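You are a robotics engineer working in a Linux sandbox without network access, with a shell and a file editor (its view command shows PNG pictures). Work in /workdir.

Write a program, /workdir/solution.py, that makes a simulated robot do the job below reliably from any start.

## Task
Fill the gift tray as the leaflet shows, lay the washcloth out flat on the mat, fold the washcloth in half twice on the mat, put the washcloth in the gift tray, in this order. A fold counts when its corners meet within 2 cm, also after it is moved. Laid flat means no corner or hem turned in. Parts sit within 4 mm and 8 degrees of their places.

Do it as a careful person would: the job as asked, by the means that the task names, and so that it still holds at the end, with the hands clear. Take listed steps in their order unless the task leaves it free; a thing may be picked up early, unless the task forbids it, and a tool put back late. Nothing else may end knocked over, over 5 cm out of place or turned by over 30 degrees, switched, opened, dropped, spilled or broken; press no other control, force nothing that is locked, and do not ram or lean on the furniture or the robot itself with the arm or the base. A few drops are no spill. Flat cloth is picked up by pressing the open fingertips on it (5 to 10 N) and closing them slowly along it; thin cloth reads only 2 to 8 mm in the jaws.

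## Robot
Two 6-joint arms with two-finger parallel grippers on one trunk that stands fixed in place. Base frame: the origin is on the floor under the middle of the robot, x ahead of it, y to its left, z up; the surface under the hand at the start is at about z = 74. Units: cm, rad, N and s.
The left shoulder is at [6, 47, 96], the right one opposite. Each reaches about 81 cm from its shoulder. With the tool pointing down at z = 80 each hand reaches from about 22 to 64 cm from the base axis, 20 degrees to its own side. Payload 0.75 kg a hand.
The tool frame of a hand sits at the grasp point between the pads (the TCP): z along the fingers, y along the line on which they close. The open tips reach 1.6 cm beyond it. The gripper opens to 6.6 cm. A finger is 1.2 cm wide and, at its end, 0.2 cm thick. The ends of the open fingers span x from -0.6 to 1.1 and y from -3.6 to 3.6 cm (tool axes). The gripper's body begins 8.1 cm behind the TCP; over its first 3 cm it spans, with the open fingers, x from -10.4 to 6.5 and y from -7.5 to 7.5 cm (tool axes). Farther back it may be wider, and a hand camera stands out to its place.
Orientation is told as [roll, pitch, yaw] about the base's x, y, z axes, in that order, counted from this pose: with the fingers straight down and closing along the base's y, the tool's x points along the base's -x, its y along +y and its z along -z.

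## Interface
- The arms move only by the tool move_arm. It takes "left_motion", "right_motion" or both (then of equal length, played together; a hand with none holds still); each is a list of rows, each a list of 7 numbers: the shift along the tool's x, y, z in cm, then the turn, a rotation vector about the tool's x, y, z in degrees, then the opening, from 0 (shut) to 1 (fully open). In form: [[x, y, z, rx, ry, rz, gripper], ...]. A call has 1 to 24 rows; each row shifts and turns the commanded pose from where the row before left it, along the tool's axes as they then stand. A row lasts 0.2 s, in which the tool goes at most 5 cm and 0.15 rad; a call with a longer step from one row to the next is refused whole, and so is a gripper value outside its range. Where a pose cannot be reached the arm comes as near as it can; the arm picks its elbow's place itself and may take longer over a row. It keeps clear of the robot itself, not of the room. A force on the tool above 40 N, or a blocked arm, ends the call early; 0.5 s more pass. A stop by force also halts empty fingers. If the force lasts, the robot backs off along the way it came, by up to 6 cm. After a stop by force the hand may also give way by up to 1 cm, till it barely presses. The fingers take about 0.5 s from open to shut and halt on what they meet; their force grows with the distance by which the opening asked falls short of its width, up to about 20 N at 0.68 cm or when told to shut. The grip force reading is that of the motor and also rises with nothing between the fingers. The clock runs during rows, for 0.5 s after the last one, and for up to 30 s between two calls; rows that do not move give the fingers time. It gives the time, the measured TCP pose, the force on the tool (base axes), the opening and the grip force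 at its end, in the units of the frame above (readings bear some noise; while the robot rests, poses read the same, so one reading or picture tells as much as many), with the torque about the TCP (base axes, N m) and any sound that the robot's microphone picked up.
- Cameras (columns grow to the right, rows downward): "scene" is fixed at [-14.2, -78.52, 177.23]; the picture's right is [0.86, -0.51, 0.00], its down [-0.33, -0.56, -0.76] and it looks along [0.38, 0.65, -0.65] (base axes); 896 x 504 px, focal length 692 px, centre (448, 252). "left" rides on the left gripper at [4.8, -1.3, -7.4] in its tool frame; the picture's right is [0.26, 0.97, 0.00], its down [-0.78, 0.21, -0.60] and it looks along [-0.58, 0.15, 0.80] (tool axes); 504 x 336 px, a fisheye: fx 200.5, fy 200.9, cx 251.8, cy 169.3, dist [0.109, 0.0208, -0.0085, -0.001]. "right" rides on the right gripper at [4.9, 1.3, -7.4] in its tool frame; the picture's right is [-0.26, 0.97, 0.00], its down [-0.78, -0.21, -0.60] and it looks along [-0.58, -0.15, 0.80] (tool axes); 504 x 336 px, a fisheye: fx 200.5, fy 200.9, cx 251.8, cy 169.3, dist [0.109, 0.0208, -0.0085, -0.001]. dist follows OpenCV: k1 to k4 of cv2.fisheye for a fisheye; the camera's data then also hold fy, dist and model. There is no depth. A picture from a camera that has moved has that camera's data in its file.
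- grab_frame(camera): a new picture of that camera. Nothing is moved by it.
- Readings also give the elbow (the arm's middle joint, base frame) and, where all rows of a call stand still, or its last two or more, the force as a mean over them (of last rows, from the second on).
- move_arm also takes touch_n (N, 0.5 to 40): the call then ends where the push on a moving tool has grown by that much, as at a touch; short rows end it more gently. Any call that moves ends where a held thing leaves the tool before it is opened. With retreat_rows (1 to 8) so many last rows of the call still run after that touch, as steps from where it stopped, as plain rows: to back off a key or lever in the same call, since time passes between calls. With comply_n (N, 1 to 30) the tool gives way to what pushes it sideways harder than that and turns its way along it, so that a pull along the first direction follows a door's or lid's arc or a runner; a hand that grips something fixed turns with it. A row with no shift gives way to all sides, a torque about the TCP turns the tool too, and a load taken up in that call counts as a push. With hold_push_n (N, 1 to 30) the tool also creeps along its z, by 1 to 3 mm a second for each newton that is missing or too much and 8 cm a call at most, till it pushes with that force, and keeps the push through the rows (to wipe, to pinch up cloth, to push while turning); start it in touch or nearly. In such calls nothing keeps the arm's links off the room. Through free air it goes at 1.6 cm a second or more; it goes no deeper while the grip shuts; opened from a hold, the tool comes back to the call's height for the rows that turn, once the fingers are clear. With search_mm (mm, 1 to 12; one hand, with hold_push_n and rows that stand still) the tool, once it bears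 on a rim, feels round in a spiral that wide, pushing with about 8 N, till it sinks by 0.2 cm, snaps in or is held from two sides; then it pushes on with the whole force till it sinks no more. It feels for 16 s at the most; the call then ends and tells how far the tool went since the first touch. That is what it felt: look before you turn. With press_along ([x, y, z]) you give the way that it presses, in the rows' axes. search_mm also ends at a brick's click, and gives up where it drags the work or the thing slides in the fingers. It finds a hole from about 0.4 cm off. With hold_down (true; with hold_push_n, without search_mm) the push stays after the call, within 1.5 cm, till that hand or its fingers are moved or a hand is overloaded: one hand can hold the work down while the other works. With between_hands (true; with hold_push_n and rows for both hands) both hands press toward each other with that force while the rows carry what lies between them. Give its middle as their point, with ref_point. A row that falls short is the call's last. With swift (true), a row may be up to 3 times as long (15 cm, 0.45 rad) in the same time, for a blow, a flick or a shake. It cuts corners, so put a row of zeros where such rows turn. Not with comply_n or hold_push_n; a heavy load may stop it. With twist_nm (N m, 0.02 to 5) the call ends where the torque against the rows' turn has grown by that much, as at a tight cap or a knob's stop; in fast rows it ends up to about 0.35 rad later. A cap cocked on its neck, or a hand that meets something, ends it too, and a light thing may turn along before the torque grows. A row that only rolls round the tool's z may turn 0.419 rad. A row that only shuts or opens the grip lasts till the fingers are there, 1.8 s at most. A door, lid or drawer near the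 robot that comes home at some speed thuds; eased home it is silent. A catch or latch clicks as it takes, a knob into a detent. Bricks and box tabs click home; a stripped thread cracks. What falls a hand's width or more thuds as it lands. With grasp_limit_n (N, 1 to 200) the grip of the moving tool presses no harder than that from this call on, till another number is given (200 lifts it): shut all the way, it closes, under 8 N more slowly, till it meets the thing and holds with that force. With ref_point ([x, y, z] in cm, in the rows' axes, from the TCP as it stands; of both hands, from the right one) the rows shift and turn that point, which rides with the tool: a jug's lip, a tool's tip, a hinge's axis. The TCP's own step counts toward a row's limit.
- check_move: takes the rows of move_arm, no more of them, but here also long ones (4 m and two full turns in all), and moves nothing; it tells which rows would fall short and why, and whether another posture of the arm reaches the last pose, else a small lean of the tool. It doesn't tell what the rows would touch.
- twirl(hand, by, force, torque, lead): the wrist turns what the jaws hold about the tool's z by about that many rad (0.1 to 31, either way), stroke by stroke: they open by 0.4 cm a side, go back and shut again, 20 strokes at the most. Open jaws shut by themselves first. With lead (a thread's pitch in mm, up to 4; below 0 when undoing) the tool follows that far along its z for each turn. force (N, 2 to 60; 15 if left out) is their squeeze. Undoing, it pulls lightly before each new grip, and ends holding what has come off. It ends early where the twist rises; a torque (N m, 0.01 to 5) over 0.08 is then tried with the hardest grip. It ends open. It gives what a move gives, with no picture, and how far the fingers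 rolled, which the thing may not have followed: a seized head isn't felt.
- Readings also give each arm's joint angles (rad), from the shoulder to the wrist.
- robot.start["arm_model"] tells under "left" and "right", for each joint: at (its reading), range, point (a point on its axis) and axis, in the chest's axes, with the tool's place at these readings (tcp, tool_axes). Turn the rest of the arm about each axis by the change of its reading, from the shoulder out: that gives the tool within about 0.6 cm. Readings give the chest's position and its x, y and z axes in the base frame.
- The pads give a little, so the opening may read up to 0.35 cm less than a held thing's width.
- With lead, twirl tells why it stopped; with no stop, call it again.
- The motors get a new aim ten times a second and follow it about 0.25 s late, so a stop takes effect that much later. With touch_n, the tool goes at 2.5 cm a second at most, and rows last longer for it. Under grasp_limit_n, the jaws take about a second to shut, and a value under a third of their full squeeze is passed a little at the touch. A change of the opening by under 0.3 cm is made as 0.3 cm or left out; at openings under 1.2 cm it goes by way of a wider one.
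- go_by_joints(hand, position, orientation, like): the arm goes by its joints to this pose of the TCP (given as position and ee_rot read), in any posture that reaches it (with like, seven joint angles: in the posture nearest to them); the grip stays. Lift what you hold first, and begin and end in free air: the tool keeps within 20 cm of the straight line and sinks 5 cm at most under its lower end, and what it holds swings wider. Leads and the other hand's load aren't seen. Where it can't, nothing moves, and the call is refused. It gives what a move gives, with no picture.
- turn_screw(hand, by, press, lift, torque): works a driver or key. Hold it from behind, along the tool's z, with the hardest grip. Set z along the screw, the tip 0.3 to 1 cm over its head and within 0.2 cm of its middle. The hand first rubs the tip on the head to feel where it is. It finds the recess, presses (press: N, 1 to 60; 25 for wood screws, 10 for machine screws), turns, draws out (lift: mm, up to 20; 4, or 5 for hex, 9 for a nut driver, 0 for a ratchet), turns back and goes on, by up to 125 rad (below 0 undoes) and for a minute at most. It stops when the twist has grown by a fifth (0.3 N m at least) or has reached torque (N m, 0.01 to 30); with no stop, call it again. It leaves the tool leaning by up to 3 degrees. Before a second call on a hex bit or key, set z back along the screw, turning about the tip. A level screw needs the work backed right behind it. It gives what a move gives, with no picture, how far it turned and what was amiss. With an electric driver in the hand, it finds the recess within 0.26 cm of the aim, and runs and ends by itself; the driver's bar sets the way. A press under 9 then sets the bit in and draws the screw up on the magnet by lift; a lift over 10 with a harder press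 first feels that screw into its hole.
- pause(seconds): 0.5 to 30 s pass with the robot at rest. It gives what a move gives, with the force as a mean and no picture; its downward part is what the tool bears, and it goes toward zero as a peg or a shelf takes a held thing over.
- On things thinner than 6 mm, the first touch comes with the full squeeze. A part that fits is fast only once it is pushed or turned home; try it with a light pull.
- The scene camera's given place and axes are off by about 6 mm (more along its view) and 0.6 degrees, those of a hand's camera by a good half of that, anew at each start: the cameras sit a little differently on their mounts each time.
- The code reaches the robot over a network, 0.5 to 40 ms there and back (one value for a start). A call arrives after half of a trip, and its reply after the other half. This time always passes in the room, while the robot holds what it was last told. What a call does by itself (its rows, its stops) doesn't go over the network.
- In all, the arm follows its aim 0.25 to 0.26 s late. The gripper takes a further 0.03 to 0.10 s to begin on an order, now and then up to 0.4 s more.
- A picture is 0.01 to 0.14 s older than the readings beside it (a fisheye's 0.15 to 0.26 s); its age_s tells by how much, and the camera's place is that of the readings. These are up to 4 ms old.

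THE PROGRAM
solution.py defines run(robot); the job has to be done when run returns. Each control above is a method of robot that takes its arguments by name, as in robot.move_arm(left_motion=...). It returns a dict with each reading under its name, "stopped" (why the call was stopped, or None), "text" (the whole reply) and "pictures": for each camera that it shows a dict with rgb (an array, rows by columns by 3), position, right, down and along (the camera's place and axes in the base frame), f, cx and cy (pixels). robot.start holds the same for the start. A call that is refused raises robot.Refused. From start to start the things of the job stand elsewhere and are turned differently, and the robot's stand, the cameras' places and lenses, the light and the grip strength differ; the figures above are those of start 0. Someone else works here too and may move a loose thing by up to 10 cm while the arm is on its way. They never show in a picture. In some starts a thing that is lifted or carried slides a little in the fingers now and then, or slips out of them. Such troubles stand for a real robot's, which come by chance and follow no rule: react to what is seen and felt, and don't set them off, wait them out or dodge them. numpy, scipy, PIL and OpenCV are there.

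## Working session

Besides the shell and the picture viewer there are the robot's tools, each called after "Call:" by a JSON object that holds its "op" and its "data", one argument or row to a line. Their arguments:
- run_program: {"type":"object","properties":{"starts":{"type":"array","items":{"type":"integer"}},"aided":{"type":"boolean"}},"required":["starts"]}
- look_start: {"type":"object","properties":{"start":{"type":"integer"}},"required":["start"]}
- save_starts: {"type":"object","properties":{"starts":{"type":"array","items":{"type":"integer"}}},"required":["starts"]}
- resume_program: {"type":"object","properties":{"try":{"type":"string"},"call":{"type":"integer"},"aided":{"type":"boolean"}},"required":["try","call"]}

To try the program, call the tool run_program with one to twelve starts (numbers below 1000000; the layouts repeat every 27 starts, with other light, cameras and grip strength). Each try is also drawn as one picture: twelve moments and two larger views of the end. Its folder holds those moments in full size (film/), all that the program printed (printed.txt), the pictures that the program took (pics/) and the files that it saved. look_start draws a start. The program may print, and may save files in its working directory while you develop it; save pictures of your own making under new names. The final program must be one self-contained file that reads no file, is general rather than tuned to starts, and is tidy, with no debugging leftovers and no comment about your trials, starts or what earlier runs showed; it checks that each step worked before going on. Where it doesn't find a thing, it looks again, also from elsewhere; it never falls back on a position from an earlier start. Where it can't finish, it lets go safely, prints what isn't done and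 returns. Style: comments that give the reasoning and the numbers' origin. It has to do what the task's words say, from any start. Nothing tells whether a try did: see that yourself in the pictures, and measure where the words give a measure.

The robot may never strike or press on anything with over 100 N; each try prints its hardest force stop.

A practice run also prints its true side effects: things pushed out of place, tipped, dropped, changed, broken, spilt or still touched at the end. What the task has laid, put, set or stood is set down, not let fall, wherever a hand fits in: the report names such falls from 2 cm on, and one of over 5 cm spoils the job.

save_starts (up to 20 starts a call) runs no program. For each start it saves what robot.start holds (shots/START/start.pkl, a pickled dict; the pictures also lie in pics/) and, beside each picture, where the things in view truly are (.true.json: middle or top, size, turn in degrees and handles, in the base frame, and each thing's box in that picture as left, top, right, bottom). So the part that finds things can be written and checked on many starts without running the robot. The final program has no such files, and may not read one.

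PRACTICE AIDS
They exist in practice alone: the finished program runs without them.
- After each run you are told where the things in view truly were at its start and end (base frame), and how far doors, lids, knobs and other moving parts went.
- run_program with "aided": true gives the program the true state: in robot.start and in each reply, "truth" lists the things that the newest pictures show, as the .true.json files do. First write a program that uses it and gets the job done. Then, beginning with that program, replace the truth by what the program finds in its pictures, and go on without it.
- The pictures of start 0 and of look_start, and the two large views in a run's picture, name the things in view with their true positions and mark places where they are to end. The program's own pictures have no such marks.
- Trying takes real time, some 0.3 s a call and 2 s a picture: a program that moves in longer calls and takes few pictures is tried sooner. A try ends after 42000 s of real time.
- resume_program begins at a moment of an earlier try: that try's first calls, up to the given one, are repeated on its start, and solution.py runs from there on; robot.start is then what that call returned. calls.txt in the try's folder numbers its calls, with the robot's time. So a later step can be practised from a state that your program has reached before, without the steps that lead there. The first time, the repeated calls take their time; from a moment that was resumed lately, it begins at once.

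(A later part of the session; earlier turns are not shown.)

```bash
cd /workdir; cat src/h_spread.py
```

```text
# ---------------------------------------------------------------------------
# Laying the cloth out flat
# ---------------------------------------------------------------------------

CLOTH_LAYER = 0.25   # one layer, as the jaws read it
HOVER = 11.0         # from this height the camera sees 4 cm round the fingertips' aim
PRESS = 0.8          # the arm gives by 1 cm to 8 N, so an aim this deep presses with 6 N
PINCH = 4.0          # the opening before a pinch; it takes up about half as much cloth


def tips_of(M):
    return apply(M, TIPS)


def level(v):
    return np.asarray(v) * (1, 1, 0)


class Pinch:
    """A way to pinch a tip: the hand's yaw and pose, how far inside the tip it aims,
    and how many layers lie there."""

    def __init__(self, tip, yaw, inset, layers, tool, cost):
        self.tip, self.yaw, self.inset, self.layers, self.tool, self.cost = tip, yaw, inset, layers, tool, cost


class Spreader(Packer):
    """Cloth that hangs from two points has true corners lowest, and they come to lie
    free when it is laid down trailing. Hung from two neighbouring corners it is a flat
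    sheet. So it is laid again and again, from the two tips that look most like these."""

    def cloth_centre(self):
        """Where the flat cloth is to lie: wholly on the mat, and else between the arms
        and 42 cm ahead, so that its near corners are clear of the robot's plate."""
        x, y = self.mat[:2, 3]
        return np.array([np.clip(42, x - 2.8, x + 2.4), np.clip(0, y - 3, y + 3), MAT_TOP])

    def clear_of_things(self, M, opening):
        """Inside the tray, whose place is known to 1 mm, the fingers may come nearer to things."""
        margin = 0.25 if self.in_tray(tips_of(M)) else 0.8
        return not self.clashes(M, hand_solids(opening, margin), self.obstacles())

    def in_tray(self, points):
        return (np.abs(apply(inv(self.things[TRAY].pose), points) - CLOTH_PLACE)[..., :2] < 10.3).all()

    def hands_meet(self, tools):
        """Whether the hands come within 2 cm, along the line between them, if one or both go to new poses."""
        left, right = (tools.get(arm, arm.tool) for arm in self.arms)
        across = unit(level((left - right)[:3, 3]))
        return (apply(left, HAND_CORNERS) @ across).min() - (apply(right, HAND_CORNERS) @ across).max() < 2

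    def go(self, paths, speed=25.0, **options):
        if not self.move_both(paths, speed, **options):
            raise Lost("a hand was stopped on its way")

    # ---- looking

    def see_cloth(self):
        """Pictures of the cloth's last place, from more sides till all its outline is seen."""
        centre, views = np.r_[self.cloth_at[:2], MAT_TOP], []
        arms = [arm for arm in self.arms if arm.side * centre[1] > -22]
        for arm in self.arms:
            self.rise(arm)
            if arm not in arms:
                self.make_way(arm, pose(centre))
        for turn, ahead in ((90, 0), (0, -10), (0, 9)):
            poses = {arm: arm.viewing(centre + (ahead, 8 * arm.side * (len(arms) - 1), 0), 38, -arm.side * turn, 15, 7)
                     for arm in arms}
            poses = {arm: M for arm, M in poses.items() if M is not None}
            if poses:
                self.go({arm: [M] for arm, M in poses.items()}, openings={arm: FULL_OPEN for arm in poses})
                views += [self.look(arm) for arm in poses]
                outline = Outline(views, ((14, centre[1] - 32), (72, centre[1] + 32)))
                if len(views) > 1 and outline.real.all():
                    break
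        return outline if views else None

    def find_cloth(self):
        """The cloth's outline. If it isn't where it was left, the whole table is searched."""
        for turn in (0, 60, None):
            outline = self.see_cloth()
            # Even heaped or folded twice it covers some 200 square cm.
            if outline and outline.area > 100 and outline.real.mean() > 0.8:
                self.cloth_at = outline.middle
                return outline
            if turn is not None:
                self.cloth_at = Outline(self.survey(turn), self.area()).middle
        raise Trouble("the washcloth was not found")

    def on_mat(self, corners):
        return np.abs(apply(inv(self.mat), corners)[:, :2]).max() < MAT_HALF

    def lies_flat(self, outline):
        """A corner that is turned in strays from the square, and a hem shortens two sides."""
        corners, stray = outline.box()
        sides = norm(corners - np.roll(corners, 1, axis=0))
        say("flat?", sides, round(stray, 2), round(outline.area), corners[:, :2].ravel())
        return outline.real.mean() > 0.9 and stray < 0.9 and np.abs(sides - CLOTH_SIDE).max() < 1.2

    # ---- pinching

    def pinch_pose(self, arm, point, yaw, opening=PINCH):
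        """The most upright pose with the fingertips on a point, or None. Both have to
        touch, so the hand may lean only about the line along which they close."""
        for tilt in sorted(range(-42, 43, 6), key=abs):
            M = Grip(point + UP * 0.6 * abs(np.sin(np.radians(tilt))), yaw + 90, 0, opening, tilt).tool
            if arm.can(raised(M, -PRESS), self.above(arm, M)) and self.clear_of_things(raised(M, 0.4), opening):
                # The wrist needs some roll left for the moves that follow.
                return M if abs(arm.solve(M)[5]) < 2.75 else None
        return None

    @staticmethod
    def above(arm, M):
        return arm.leaning(backed(M, HOVER))

    def ground(self, point, layers=0):
        """The place under a point on the mat, the table or the tray's floor, or on cloth that lies there."""
        floor = TABLE + TRAY_FLOOR if self.in_tray(point) else self.floor(point)
        return np.r_[point[:2], floor + layers * CLOTH_LAYER]

    def pinches(self, arm, tip, layers=1):
        """The ways in which a hand can pinch a tip, best first. Closing along the tip's
        direction, one finger stays outside and the other draws the tip up between them.
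        Closing across it, both have to stand on the cloth. After a miss they aim farther in.
        Of several layers they take the top one alone, if both stand well inside its edges."""
        found = []
        for turn in range(-180, 180, 30):
            across = abs(np.sin(np.radians(turn)))
            yaw, inset = bearing(tip.outward) + 90 + turn, 0.5 + 1.6 * across ** 2 + min(self.misses, 2)
            inset = inset if layers == 1 else 4.5 + across
            M = self.pinch_pose(arm, self.ground(tip.point - inset * tip.outward, layers), yaw)
            if M is not None:
                yaw = arm.azimuth(tip.point) + wrap(yaw - arm.azimuth(tip.point))
                found.append(Pinch(tip, yaw, inset, layers, M, 0.5 * across ** 2 + lean_of(M) / 120))
        return sorted(found, key=lambda pinch: pinch.cost)

    def press_and_close(self, targets, depth=PRESS):
        """Presses open fingertips on the cloth and shuts them; returns where they came down."""
        self.go({arm: [backed(M, 1.6)] for arm, M in targets.items()}, 15)
        self.go({arm: [backed(M, 0.9)] for arm, M in targets.items()}, 5)
        self.go({arm: [raised(M, -depth)] for arm, M in targets.items()}, 4, free=False)
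        places = {arm: tips_of(arm.tool) for arm in targets}
        forces = [arm.force.copy() for arm in targets]
        self.grip(list(targets), 0)
        say("pinch", *[f"{arm.name} off {places[arm] - tips_of(M)} F {f} w {arm.width} lean {lean_of(M):.0f}" for (arm, M), f in zip(targets.items(), forces)])
        return places

    def take_tip(self, arm, pinch):
        """From above a tip: sees where it now is, and pinches it."""
        before = pinch.tip
        outline = Outline([self.look(arm)], (before.point[:2] - 11, before.point[:2] + 11))
        # The other hand's pinch draws the cloth along by up to 4 cm. A mere hem is the last choice.
        found = [(norm(tip.point - before.point) + extra, tip) for extra, tips in ((0, outline.tips()), (3.5, outline.hems(0.6)))
                 for tip in tips if tip.outward @ before.outward > 0.5]
        distance, tip = min(found, key=lambda pair: pair[0], default=(np.inf, None))
        if distance > 5.5:
            raise Lost("the cloth's tip is no longer where it was")
        say("tip moved", (tip.point - before.point)[:2], np.round(tip.angles))
        M = self.pinch_pose(arm, self.ground(tip.point - pinch.inset * tip.outward, pinch.layers), pinch.yaw)
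        if M is None:
            options = [option for option in self.pinches(arm, tip, pinch.layers) if not self.hands_meet({arm: option.tool})]
            if not options:
                raise Lost("the cloth's tip is out of reach")
            M, pinch.yaw = options[0].tool, options[0].yaw
            self.go({arm: [self.above(arm, M)]})
        self.press_and_close({arm: M})
        if arm.width < CLOTH_LAYER / 2:
            self.misses += 1
            raise Lost(f"the {arm.name} hand missed the cloth")
        return tips_of(M)

    # ---- carrying

    @staticmethod
    def carrying(arm, point, yaw):
        """The most upright pose with the fingertips at a point, or as near as the plate allows."""
        M = arm.reaching(point, yaw, 0, TIPS)
        while arm.meets_plate(shifted(M, -0.5 * AHEAD)):
            M = shifted(M, 0.5 * AHEAD)
        return M

    def lay_paths(self, holds, end, way, length, drag):
        """Paths that lay down cloth which hangs so long, with the hands ending round a point.
        `holds` gives each hand's offset and yaw. The hands advance by `drag` more than they sink,
        most of it while the lowest hem lands, so that it is swept back and not turned under."""
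        steps = ((-length - drag, length + 2.5), (2.5 - length - drag / 3, length - 2.5), (-3, 3.2), (0, 1.0))
        return {arm: [self.carrying(arm, end + offset + along * way + height * UP, yaw) for along, height in steps]
                for arm, (offset, yaw) in holds.items()}

    def feasible(self, paths):
        return all(arm.can(*path) and all(self.clear_of_things(M, 3.0) for M in path[-2:]) for arm, path in paths.items())

    def release(self, arms, way=np.zeros(3), opening=3.0):
        """Opens the jaws and draws them off the way that the pinched part should fall."""
        self.grip(arms, opening)
        paths = {arm: [arm.leaning(shifted(arm.tool, way + height * UP), TIPS) for height in (2.5, 11)] for arm in arms}
        for arm, path in paths.items():
            if not arm.can(*path):
                path[:] = [backed(arm.tool, distance) for distance in (2.5, 11)]
        self.move_both(paths, 12)

    def put_down(self):
        """After a mishap, lowers whatever cloth the hands hold to the mat before they let go."""
        arms, centre, paths = [arm for arm in self.arms if arm.opening == 0], self.cloth_centre()[:2], {}
        for arm in arms:
            point = tips_of(arm.tool)
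            path = [self.carrying(arm, (*np.clip(point[:2], centre - (8, 14), centre + (8, 14)), z), -arm.side * 45)
                    for z in (point[2], MAT_TOP + 3)]
            if self.busy(arm) and point[2] > MAT_TOP + 5 and arm.can(*path):
                paths[arm] = path
        if paths:
            self.move_both(paths, 12)
        if arms:
            self.cloth_at = np.mean([tips_of(arm.tool) for arm in arms], axis=0)
            self.release(arms)

    # ---- laying it out with one hand

    def lane(self, arm):
        """Paths for trailing the cloth from one corner, 40 cm long, across free ground
        where both hands can reach it and as near to its place on the mat as that allows."""
        points, choices = self.obstacles()[::5, :2], []
        goal = self.cloth_centre()
        for x, y, turn in itertools.product((38, 41), np.arange(-12, 13, 3), (15, 30, 45)):
            way = heading(-arm.side * (90 + turn))
            end = np.array([x, y, MAT_TOP]) + 19 * way
            # The cloth is narrow at the hand, and 12 cm to either side farther back.
            room = min(cdist([(end - back * way)[:2]], points).min() - width for back, width in ((0, 4), (15, 11), (27, 12), (39, 5)))
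            choices.append((abs(y - goal[1] / 2) + turn / 10 + 3 * max(0.0, -room) + max(0.0, 31 - end[0]), len(choices), end, way))
        for _, _, end, way in sorted(choices):
            paths = self.lay_paths({arm: (0, -arm.side * 45)}, end, way, 37.5, 2)
            if self.feasible(paths):
                return paths, end, way
        raise Trouble("there is no room to lay the washcloth down")

    def lay_from_one(self, arm, pinch):
        paths, end, way = self.lane(arm)
        self.make_way(self.other(arm), pose((0, -arm.side * 30, 0)))
        self.go({arm: [self.above(arm, pinch.tool)]}, openings={arm: PINCH})
        point = self.take_tip(arm, pinch)
        # Straight up at first, so that the cloth is not dragged over its neighbours.
        heights = (3, 24, 41) if self.in_tray(point) else (3, 24)
        self.go({arm: [self.carrying(arm, point + UP * height, pinch.yaw) for height in heights]}, 15)
        self.cloth_at, self.held = end - 19 * way, [end]
        self.go(paths, 16)
        self.release([arm], way)

    # ---- laying it out with both hands

    def pair_score(self, outline, first, second):
        """How much two tips look like neighbouring corners that have not just been tried."""
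        distance = norm(first.point - second.point)
        crooked = min(sum(outline.bulge(a.index, b.index)) for a, b in ((first, second), (second, first)))
        hem = np.exp(-((distance - 29) / 3) ** 2 - (crooked / 3.5) ** 2)
        tried = sum(any(norm(tip.point - point) < 6 for point in self.held) for tip in (first, second))
        return (first.squareness + second.squareness + hem - 0.08 * max(0.0, 25 - distance, distance - 31)
                - (0, 0.15, 1.5)[tried])

    def best_pair(self, outline, tips, options):
        """Pinches for both hands, or None. The tips are to end side by side, and a hand that
        turns against that swing would leave a twist in the cloth."""
        best, chosen = 0.0, None
        pairs = [(self.pair_score(outline, left, right), left, right) for left, right in itertools.permutations(tips, 2)
                 if 19 < norm(left.point - right.point) < 38 and (left.point - right.point)[1] > -6]
        for score, left, right in sorted(pairs, key=lambda pair: -pair[0]):
            swing = wrap(90 - bearing(left.point - right.point))
            if score <= best:
                break
            for pinches in itertools.product(options(self.left, left), options(self.right, right)):
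                twists = sum(abs(pinch.yaw + swing + 90 * arm.side) > 90 for arm, pinch in zip(self.arms, pinches))
                value = score - sum(pinch.cost for pinch in pinches) / 2 - 0.25 * twists - abs(swing) / 400
                if value > best and not self.hands_meet({arm: pinch.tool for arm, pinch in zip(self.arms, pinches)}):
                    best, chosen = value, pinches
        say("pair", round(best, 2), *[f"{p.tip.point[:2]} sq {p.tip.squareness:.2f} cost {p.cost:.2f}" for p in chosen or ()])
        return chosen

    def abreast(self, middle, span, swing=0.0, yaws=None):
        """Both hands side by side round a point, their line turned by so many degrees."""
        return {arm: [self.carrying(arm, middle + arm.side * span / 2 * heading(90 + swing),
                                    yaws[arm] if yaws else -45 * arm.side)] for arm in self.arms}

    def span(self):
        return norm(tips_of(self.left.tool) - tips_of(self.right.tool))

    def stretch(self, middle, span):
        """Draws the hands apart till they fall short by 0.8 cm, which takes 3 N."""
        while span < 33 and self.span() > span - 0.8:
            span = max(span + 2.0, 23.0)
            self.go(self.abreast(middle, span), 8, free=False)
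            say("stretch", round(span, 1), round(self.span(), 2), self.left.force, self.right.force, self.left.width, self.right.width)
        return self.span() - 0.2

    def lay_from_two(self, pinches):
        pinches, points = dict(zip(self.arms, pinches)), {}
        self.go({arm: [self.above(arm, pinch.tool)] for arm, pinch in pinches.items()}, openings={arm: PINCH for arm in pinches})
        self.held = [pinch.tip.point for pinch in pinches.values()]
        # The tip that is harder to reach comes first, before it is drawn farther away.
        for arm, pinch in sorted(pinches.items(), key=lambda item: -lean_of(item[1].tool)):
            points[arm] = self.take_tip(arm, pinch)
            # A little slack lets the other pinch draw the cloth its way.
            slack = 1.2 * unit(pinches[self.other(arm)].tip.point - points[arm])
            self.go({arm: [self.carrying(arm, points[arm] + slack + 3 * UP, pinch.yaw)]}, 10)
        line = level(points[self.left] - points[self.right])
        centre, span, swing = self.cloth_centre(), norm(line) - 1.2, wrap(bearing(line) - 90)
        start, top = sum(points.values()) / 2, centre + (-18, 0, 34)
        halfway = self.abreast((start + top) / 2 + 4 * UP, span, swing / 2,
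                               {arm: (pinch.yaw - 45 * arm.side) / 2 for arm, pinch in pinches.items()})
        self.go({arm: halfway[arm] + path for arm, path in self.abreast(top, min(span, 33)).items()}, 16)
        span = self.stretch(top, min(span, 33))
        way = AHEAD
        holds = {arm: (arm.side * span / 2 * heading(90), -45 * arm.side) for arm in self.arms}
        # The pinches have taken up 2.4 cm of the cloth.
        length = CLOTH_SIDE - 2.4
        end = centre + (length - CLOTH_SIDE / 2) * way
        self.cloth_at, self.held = centre, [end + offset + 2 * way for offset, _ in holds.values()]
        self.go(self.lay_paths(holds, end, way, length, 5), 14, free=False)
        self.release(self.arms, way)

    def lay_again(self, outline, tips, afresh=False, layers=1):
        """Lays the cloth down anew: from two of some tips if it can, or else from one.
        `afresh` asks for one that is no corner, since cloth that hangs from there opens."""
        known = {}

        def options(arm, tip):
            if (arm, tip.index) not in known:
                known[arm, tip.index] = self.pinches(arm, tip, layers)
            return known[arm, tip.index]

        pair = None if afresh else self.best_pair(outline, tips, options)
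        if pair:
            return self.lay_from_two(pair)
        tips = tips + outline.hems(8)
        for tip in sorted(tips, key=lambda tip: self.chance.uniform(0, 0.3 + self.misses) + tip.squareness * (1 if afresh else -1)):
            for arm in sorted(self.arms, key=lambda arm: -arm.side * tip.point[1]):
                if options(arm, tip):
                    say("one hand", arm.name, tip.point[:2], round(tip.squareness, 2))
                    return self.lay_from_one(arm, options(arm, tip)[0])
        raise Trouble("the washcloth lies out of reach")
```

```bash
cd /workdir; cat src/i_fold.py src/j_job.py
```

```text
# ---------------------------------------------------------------------------
# Folding the cloth
# ---------------------------------------------------------------------------

# The half that comes to lie on top has the shorter way, so the first fold's line lies a little
# nearer to it, and it slants by half of SKEW, since moving a fold moves its edge twice as far.
FOLD_SHIFT, FOLD_SKEW = -0.5, 0.55


def middles_of(corners):
    return (corners + np.roll(corners, 1, axis=0)) / 2


class Folder(Spreader):
    """The first fold is made by pinching the cloth on the fold's line and lifting it, so that
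    both halves hang down equally long, and laying it down trailing. That leaves a strip across
    the mat, open toward the robot. The second fold lays its near end on its far one."""

    def __init__(self, robot):
        super().__init__(robot)
        self.cloth_at, self.held, self.misses = None, [], 0
        self.chance = np.random.default_rng(0)
        self.layers, self.open_corners = None, []

    def easiest_pinch(self, arm, point, closing, opening=PINCH):
        """Of the two yaws that close along a direction, the one with the more upright pose."""
        azimuth = arm.azimuth(point)
        yaws = sorted((azimuth + wrap(bearing(closing) + turn - azimuth) for turn in (90, -90)), key=lambda yaw: abs(yaw - azimuth))
        found = [(self.pinch_pose(arm, point, yaw, opening), yaw) for yaw in yaws]
        return min(((M, yaw) for M, yaw in found if M is not None), key=lambda pair: lean_of(pair[0]), default=None)

    def still_there(self, view, corners):
        """Whether a picture shows the cloth's edges within 0.8 cm of a figure's sides."""
        x, y, z, dx, dy, _ = polyline(corners, 1.0).T
        points, outward = np.c_[x, y, z], 0.8 * np.c_[dy, -dx, 0 * z]
        shown = (view.at(view.clear, points + outward) > 0.99) & (view.at(view.clear, points - outward) > 0.99)
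        right = view.at(view.mask("cloth"), points - outward) - view.at(view.mask("cloth"), points + outward) > 0.5
        say("still there", shown.sum(), right[shown].mean() if shown.any() else None)
        return shown.any() and right[shown].mean() > 0.6

    def pinch_on(self, targets, corners, opening=PINCH, depth=PRESS):
        self.go({arm: [self.above(arm, M)] for arm, M in targets.items()}, openings={arm: opening for arm in targets})
        if not self.still_there(self.look(next(iter(targets))), corners):
            raise Lost("the washcloth is no longer where it was")
        return self.press_and_close(targets, depth)

    def side_pinches(self, corners):
        """Poses and yaws for pinching both side hems on the line of the first fold, or None."""
        middles, plan = middles_of(corners), {}
        for arm in self.arms:
            k = np.argmax(arm.side * middles[:, 1])
            inward = unit(middles[k - 2] - middles[k])
            shift = FOLD_SHIFT + (FOLD_SKEW if arm is self.folding_arm() else -FOLD_SKEW)
            point = np.r_[(middles[k] + 1.5 * inward + shift * AHEAD)[:2], MAT_TOP + CLOTH_LAYER]
            plan[arm] = self.easiest_pinch(arm, point, np.cross(inward, UP))
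        return plan if all(plan.values()) else None

    def take_sides(self, corners):
        """Pinches both side hems; returns the middle, span, swing and yaws of the hold."""
        plan = self.side_pinches(corners)
        self.pinch_on({arm: M for arm, (M, _) in plan.items()}, corners)
        if min(arm.width for arm in self.arms) < CLOTH_LAYER:
            raise Lost("a hand missed the washcloth")
        left, right = (tips_of(M) for M, _ in plan.values())
        return (left + right) / 2, norm(left - right), wrap(bearing(left - right) - 90), {arm: yaw for arm, (_, yaw) in plan.items()}

    def slide(self, corners):
        """Slides the flat cloth to its place; it is stiff enough to be pushed."""
        middle, span, swing, yaws = self.take_sides(corners)
        self.cloth_at, self.held = self.cloth_centre(), []
        start = self.abreast(middle + 0.7 * UP, span, swing, yaws)
        end = self.abreast(self.cloth_at + 0.9 * UP, span, 0, {arm: yaw - swing for arm, yaw in yaws.items()})
        self.go({arm: start[arm] + end[arm] for arm in self.arms}, 5, free=False)
        self.release(self.arms)

    def spread(self):
        """Returns the corners of the cloth, once it lies flat on the mat."""
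        best, stalled, slides = 0.0, 0, 0
        for _ in range(30):
            outline = self.find_cloth()
            corners = outline.box()[0]
            flat = self.lies_flat(outline) and self.side_pinches(corners)
            if flat and self.on_mat(corners):
                return corners
            best, stalled = (outline.area, 0) if outline.area > best + 30 else (best, stalled + 1)
            try:
                slides = slides + 1 if flat and slides < 2 else 0
                if slides:
                    self.slide(corners)
                else:
                    self.lay_again(outline, outline.tips(), stalled > 3 and best < 780)
                    self.misses = 0
                    if stalled > 3:
                        best, stalled = 0.0, 0
            except Lost as reason:
                say("LOST", reason)
                self.put_down()
        raise Trouble("the washcloth could not be laid out flat")

    def folding_arm(self):
        """The hand that makes the second fold, from its own side."""
        return self.nearest(self.mat[:3, 3])

    def fold_once(self, corners):
        middle, span, swing, yaws = self.take_sides(corners)
        length = CLOTH_SIDE / 2 - PINCH / 2
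        lifts = [self.abreast(middle + height * UP, span, swing, yaws) for height in (3, length + 3)]
        self.go({arm: lifts[0][arm] + lifts[1][arm] for arm in self.arms}, 12, free=False)
        # The strip ends as near to the folding hand as the mat and the robot's plate allow.
        x, y = self.mat[:2, 3]
        end = np.array([max(44, x - 2.5), np.clip(6.5 * self.folding_arm().side, y - 3.2, y + 3.2), MAT_TOP])
        holds = {arm: (arm.side * span / 2 * heading(90), yaws[arm] - swing) for arm in self.arms}
        self.cloth_at = end - 6 * AHEAD
        self.go(self.lay_paths(holds, end, AHEAD, length, 7), 12, free=False)
        self.release(self.arms, AHEAD)

    # ---- seeing how the corners lie

    def in_sight(self, eye, points):
        """For each of some points, whether none of the known things hides it."""
        frames = [(inv(thing.pose), part.solid) for thing in self.known() for part in thing.shape.parts]
        return np.all([entry(apply(M, eye), apply(M, points) - apply(M, eye), solid) > 1 for M, solid in frames], axis=0)

    def eyeing(self, arm, eye, corner):
        """A pose with the camera at a place and a corner in free view, or None. Corners
        float by up to 3.5 cm, and the hand stays above that."""
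        around = np.array([corner.at(*offset) for offset in itertools.product((-3.5, 1), (-3.5, 1), (0, 3))])
        lens, found = arm.mount()[:3, 3], []
        leans = itertools.product((15, 30, 45), (bearing(corner.point - eye), arm.azimuth(eye)))
        for (tilt, lean), yaw in itertools.product([(0, 0), *leans], range(0, 360, 20)):
            M = arm.hand(eye, yaw, tilt, lean, lens)
            if apply(M, HAND_CORNERS)[:, 2].min() > corner.point[2] + 4.5:
                view = arm.view.moved_to(M)
                if view.at(view.clear, around).min() > 0.99:
                    # The lens is sharpest in the middle, and turning the wrist takes time.
                    turn = norm(rotvec(M[:3, :3].T @ arm.tool[:3, :3]))
                    found.append((norm(view.project(corner.point) - view.centre) / 100 + tilt / 60 + turn / 2, len(found), M))
        return next((M for _, _, M in sorted(found) if arm.can(M) and self.clear_of_things(raised(M, -1), FULL_OPEN)), None)

    def glance(self, arms, corner, offset):
        """A picture of a corner from an offset, by the first hand that can take it, or None.
        The eye comes nearer, and then looks more steeply, where the reach or the tray is in its way."""
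        edges = [corner.at(*point, 0.3) for point in ((0, 0), (-2.5, 0), (0, -2.5))]
        for slant, arm, scale in itertools.product(((1, 1), (1, 0.5), (0.5, 1), (0.5, 0.5)), arms, (1, 0.7)):
            eye = corner.at(*scale * np.r_[slant, 1] * offset)
            M = self.eyeing(arm, eye, corner) if not any(offset[:2]) or self.in_sight(eye, edges).all() else None
            if M is not None:
                self.travel(arm, M, FULL_OPEN)
                return self.look(arm)
        return None

    def inspect(self, corner, offsets):
        """Looks at a corner from above and then from low down, for the guesses to be fitted to."""
        arms = sorted(self.arms, key=lambda arm: -arm.side * corner.point[1])
        view = self.glance(arms, corner, (0, 0, 18))
        if view is None:
            raise Lost("the washcloth's corners are out of sight")
        sights = [corner.follow(view)]
        views = [self.glance(arms, corner, (*offset, 14)) for offset in offsets]
        self.layers.sights[corner.stage] = sights + list(filter(None, map(corner.sight, filter(None, views))))

    def measure(self, stages, way, out, length):
        """Finds the folded cloth, checks its size and notes its open corners, which are
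        to face `out`, and along `way` or, at the strip's near end, against it."""
        outline = self.find_cloth()
        corners = outline.box()[0]
        sides = corners - np.roll(corners, 1, axis=0)
        R = spin(np.average([wrap(bearing(side) - bearing(way), 90) for side in sides], weights=norm(sides)))
        way, out = R @ way, R @ out
        self.open_corners = []
        for stage in stages:
            first = -way if stage == NEAR_END else way
            self.open_corners.append(Corner(stage, self.ground(corners[np.argmax(corners @ (first + out))]), first, out))
        size = np.ptp(outline.points @ np.c_[way, out], axis=0)
        say("size", size, round(outline.area), bearing(way).round())
        # The corners' spread of up to 2 cm adds to a side, and the bulge of a fold takes 1 cm off.
        if np.abs(size - (length + 0.7, CLOTH_SIDE / 2 + 0.7)).max() > 2.3 or outline.area < 0.8 * size.prod():
            raise Lost("the washcloth is not folded in half")
        return outline

    def judge(self, least):
        self.layers.sift()
        say("odds", self.layers.odds())
        if self.layers.odds() < least:
            raise Lost("the washcloth's corners do not meet")

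    def check_strip(self, least):
        self.layers = Layers(self.chance)
        self.measure((FAR_END, NEAR_END), -self.folding_arm().side * heading(90), -AHEAD, CLOTH_SIDE)
        for corner in self.open_corners:
            self.inspect(corner, ((0, -16), (0, 14)))
        self.judge(least)

    def check_packet(self, stage, way, out, least):
        """Seen from inside, the top corner stands out most; from outside, the bottom one."""
        outline = self.measure((stage,), way, out, CLOTH_SIDE / 2)
        if not (self.in_tray(outline.points) if stage == IN_TRAY else self.on_mat(outline.points)):
            raise Lost("the washcloth does not lie in its place")
        self.inspect(*self.open_corners, [(offset, offset) for offset in (-11, -20, 8, 17)])
        self.judge(least)

    # ---- the second fold

    @staticmethod
    def scooping(arm, point, inward, tilt, yaw=None):
        """A pose whose jaws close along a direction, with the fingers tilted that way."""
        if yaw is None:
            yaw = arm.azimuth(point) + wrap(bearing(inward) + 90 - arm.azimuth(point), 180)
        return arm.leaning(arm.hand(point, yaw, tilt, bearing(inward), TIPS), TIPS)

    @staticmethod
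    def bearing_down(arm, M, opening):
        """A pose lowered till the lower fingertip presses on the mat with about 10 N. Against
        a table the arm gives 1 cm to 22 N at 45 cm from its shoulder, and to 10 N at 58 cm."""
        lowest = apply(M, [[x, side * opening / 2, TIP] for x in (-0.1, 0.9) for side in (1, -1)])[:, 2].min()
        depth = np.clip(0.45 * (norm((M[:3, 3] - arm.shoulder)[:2]) / 45) ** 3, 0.35, 0.9)
        return raised(M, MAT_TOP - depth - lowest)

    def fold_again(self):
        """Scoops up both layers at the strip's near end, with the outer finger on the mat, and
        lays them on the far end. All is measured from the middle between a corner's layers."""
        arm, (far, near), opening, tilt = self.folding_arm(), self.open_corners, 4.6, 11
        other, way, out = self.other(arm), far.first, far.second
        self.rise(arm)
        self.go({arm: [self.scooping(arm, near.at(-2, -2, 12), way, 0)], other: [other.viewing(far.point, 30, -other.side * 60, 12, 5)]},
                openings={arm: opening, other: FULL_OPEN})
        start = self.layers.middle(near, self.look(arm))
        point = start + (opening / 2 - 1.17) * way - 4.86 * out
        M = self.scooping(arm, point, way, tilt)
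        self.stage("before", start=start, d=way, h=-out)
        self.go({arm: [raised(M, 3.0)]}, 15)
        self.go({arm: [raised(M, 2.0)]}, 5)
        self.go({arm: [self.bearing_down(arm, M, opening)]}, 4, free=False)
        self.stage("pressed")
        self.grip(arm, 0)
        self.go({arm: [self.scooping(arm, point + way + 4.5 * UP, way, tilt)]}, 8)
        self.stage("lifted")
        if arm.width < 1.5 * CLOTH_LAYER:
            raise Lost("the pinch did not take both layers")
        # The pinch has drawn the strip along by about 2 cm.
        far.point = far.at(-2, 0, 0)
        goal = self.layers.middle(far, self.look(other))
        self.stage("goal", goal=goal)
        self.make_way(other, pose(goal))
        # The pinched part unrolls by 4 cm when it is let go, and by less from a thick, short pinch.
        end = goal - (4.08 - 3.3 * max(0.0, arm.width - 0.7)) * way - 4.67 * out
        arc = [self.scooping(arm, end + along * way + height * UP, way, 0)
               for along, height in ((-16.8, 7.5), (-11.3, 10), (-4.8, 9), (-1.4, 5.7), (0, 2.6))]
        self.go({arm: arc[:-1]}, 9)
        self.go({arm: arc[-1:]}, 5)
        self.stage("down")
        self.cloth_at, self.open_corners = far.at(-7.5, -7.5, 0), [far]
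        self.release([arm], way, 3.5)
        self.stage("released")
        return way, out

    def unfold(self):
        """Lays the folded cloth out anew, by its top layer at the open corners."""
        corners, self.open_corners, self.held = self.open_corners, [], []
        outline = self.find_cloth()
        tips = [tip for tip in outline.tips() if any(norm(tip.point - corner.point) < 5 for corner in corners)]
        if tips and outline.area < 0.65 * CLOTH_SIDE ** 2:
            self.lay_again(outline, tips, layers=4 // len(corners))

    def stage(self, *a, **k):
        pass


# ---------------------------------------------------------------------------
# Putting the folded cloth into the tray, and the job as a whole
# ---------------------------------------------------------------------------

# The packet is gripped at one open edge, so far inside the open corner along and across that
# edge. Once it is laid down again, the fingertips are so far from its middle.
PACKET_GRIP, PACKET_MIDDLE = np.array([-4.0, -2.2]), np.array([2.6, 5.7])
# The fingertips' way along that edge's direction, their height and their tilt. They rise over
# the packet, so that it is not dragged, and come down trailing it, so that nothing turns under.
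PACKET_LIFT = ((-1, 3.2, 25), (-3.8, 6.3, 20), (-10, 11, 10), (-10.5, 16, 5))
PACKET_LAY = ((-12.7, 16.5, 5), (-10.9, 11.5, 10), (-3.8, 6.3, 20), (-1, 3.2, 25), (0, 1.5, 25))
PACKET_HANG = 17.5   # from the grip to the farthest corner


class Worker(Folder):

    def packet_path(self, point, out, yaw, steps):
        return [self.scooping(self.right, point + along * out + height * UP, -out, tilt, yaw) for along, height, tilt in steps]

    def roll_on(self, path):
        """The right wrist's widest roll on a path; None if it is out of reach or passes the roll's end."""
        rolls = [self.right.solve(M)[5] for M in path] if self.right.can(*path) else None
        return np.abs(rolls).max() if rolls and np.ptp(rolls) < 2 else None

    def tray_lays(self, corner, yaw):
        """For a grip with some yaw, the ways to lay the packet into the tray, as cost, path and
        the directions that the open edges then face. The open corner is best seen if it points
        away from the insert and to where the hand can go."""
        tray, found = self.things[TRAY].pose, []
        centre = apply(tray, CLOTH_PLACE)
        for turn in (0, 180, -90):
            change = yaw_of(tray) + turn - bearing(corner.second)
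            way, out = spin(change) @ corner.first, spin(change) @ corner.second
            path = self.packet_path(centre + PACKET_MIDDLE @ (way, out), out, yaw + change, PACKET_LAY)
            roll = self.roll_on(path + [shifted(path[-1], 2 * out + UP)])
            if roll is not None and all(self.clear_of_things(M, 4.5 if M is path[-1] else 1.5) for M in path):
                eye = centre + 17 * (way + out)
                awkward = max(0.0, 22 - eye[0], norm((eye - self.right.shoulder)[:2]) - 52) / 5 + 2 * (way @ tray[:3, 1] > 0.5)
                found.append((roll / 4 + awkward, path, way, out))
        return found

    def take_packet(self, corner):
        """Scoops up all four layers; returns the hand's yaw. The jaws close by steps while the hand
        tilts, so that the outer finger stays on the mat and the inner one does not ruck the top layer."""
        arm, out, plans = self.right, corner.second, []
        for yaw in bearing(out) + np.array([90, -90]):
            path = self.packet_path(corner.at(*PACKET_GRIP, 0), out, yaw, ((0, -1, 12), (0, -1, 26)) + PACKET_LIFT)
            above = arm.viewing(corner.at(-1, -1, 0), 21, yaw, 0, 5)
            roll = None if above is None else self.roll_on([above] + path)
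            if roll is not None:
                plans += [(cost + roll / 4 + 5 * (roll > 2.85), yaw, above) for cost, *_ in self.tray_lays(corner, yaw)]
        if not plans:
            raise Lost("the washcloth cannot be carried to the tray")
        _, yaw, above = min(plans, key=lambda plan: plan[0])
        self.travel(arm, above, 5.6)
        corner.follow(self.look(arm))
        point = corner.at(*PACKET_GRIP, 0)
        self.stage("cbefore", arm)
        self.go({arm: self.packet_path(point, out, yaw, ((0, 7, 12), (0, 3.6, 12)))}, 15)
        self.go({arm: self.packet_path(point, out, yaw, ((0, 2.6, 12),))}, 5)
        for opening, tilt in ((5.6, 12), (3.7, 17), (2.0, 26)):
            M = self.bearing_down(arm, self.scooping(arm, point, -out, tilt, yaw), opening)
            self.move_both({arm: [M]}, 4, {arm: opening}, free=False)
        self.grip(arm, 0)
        self.stage("cshut", arm)
        if arm.width < 3.2 * CLOTH_LAYER:
            raise Lost("the pinch did not take all four layers")
        self.go({arm: self.packet_path(point, out, yaw, PACKET_LIFT)}, 12)
        self.stage("chang", arm)
        return yaw

    def tray_stayed(self, view):
        """Whether bare ground begins within 1.2 cm of each wall that shows past the hanging cloth."""
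        ground, clear = view.mask("table") | view.mask("mat"), view.clear & ~view.mask("cloth")
        corners = apply(self.things[TRAY].pose, rectangle(0, 0, *TRAY.size[:2], TRAY_RIM))
        for start, end in zip(corners, np.roll(corners, -1, axis=0)):
            outer, inner = (np.linspace(start, end, 20)[2:-2] + side * np.cross(unit(end - start), UP) for side in (1.2, -1.2))
            shown = (np.minimum(view.at(clear, outer), view.at(clear, inner)) > 0.99) & self.in_sight(view.eye, outer)
            right = view.at(ground, outer) - view.at(ground, inner) > 0.5
            say("wall", shown.sum(), right[shown].sum())
            if shown.sum() > 5 and right[shown].mean() < 0.3:
                return False
        return True

    def over_tray(self, corner, yaw):
        """Brings the hanging packet over the gifts to where it is to come down; returns that lay."""
        arm, lays = self.right, self.tray_lays(corner, yaw)
        if not lays:
            raise Lost("the tray is out of reach")
        _, path, way, out = min(lays, key=lambda lay: lay[0])
        height = self.top(self.things[TRAY]) + PACKET_HANG
        self.go({arm: [arm.leaning(raised(M, height - tips_of(M)[2]), TIPS) for M in (arm.tool, path[0])]}, 15)
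        return path, way, out

    def put_in_tray(self):
        """Returns the directions that the packet's open edges face in the tray."""
        arm, (corner,), tray = self.right, self.open_corners, self.things[TRAY]
        yaw = self.take_packet(corner)
        path, way, out = self.over_tray(corner, yaw)
        if not self.tray_stayed(self.look(arm)):
            self.find(tray)
            path, way, out = self.over_tray(corner, yaw)
        self.go({arm: path}, 10)
        self.stage("claid", arm)
        self.cloth_at = apply(tray.pose, CLOTH_PLACE)
        self.release([arm], 1.5 * out, 4.5)
        self.stage("cdone", arm)
        return way, out

    def do_cloth(self):
        """Cloth does not fold the same way twice. So it is unfolded and done again till its corners
        are likely to meet in the tray, and the more often it has been done, the less is asked."""
        self.cloth_at, self.cloth_points = self.cloth_points.mean(0), np.zeros((0, 3))
        for least in (0.8, 0.8, 0.8, 0.7, 0.7, 0.6, 0.5, 0.3, 0, 0):
            try:
                if self.open_corners:
                    self.unfold()
                self.fold_once(self.spread())
                self.check_strip(0.3 * least)
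                self.check_packet(ON_MAT, *self.fold_again(), 0.6 * least)
                return self.check_packet(IN_TRAY, *self.put_in_tray(), least)
            except Lost as reason:
                say("LOST", reason)
                self.put_down()
        raise Trouble("the washcloth could not be folded and put into the tray")
```

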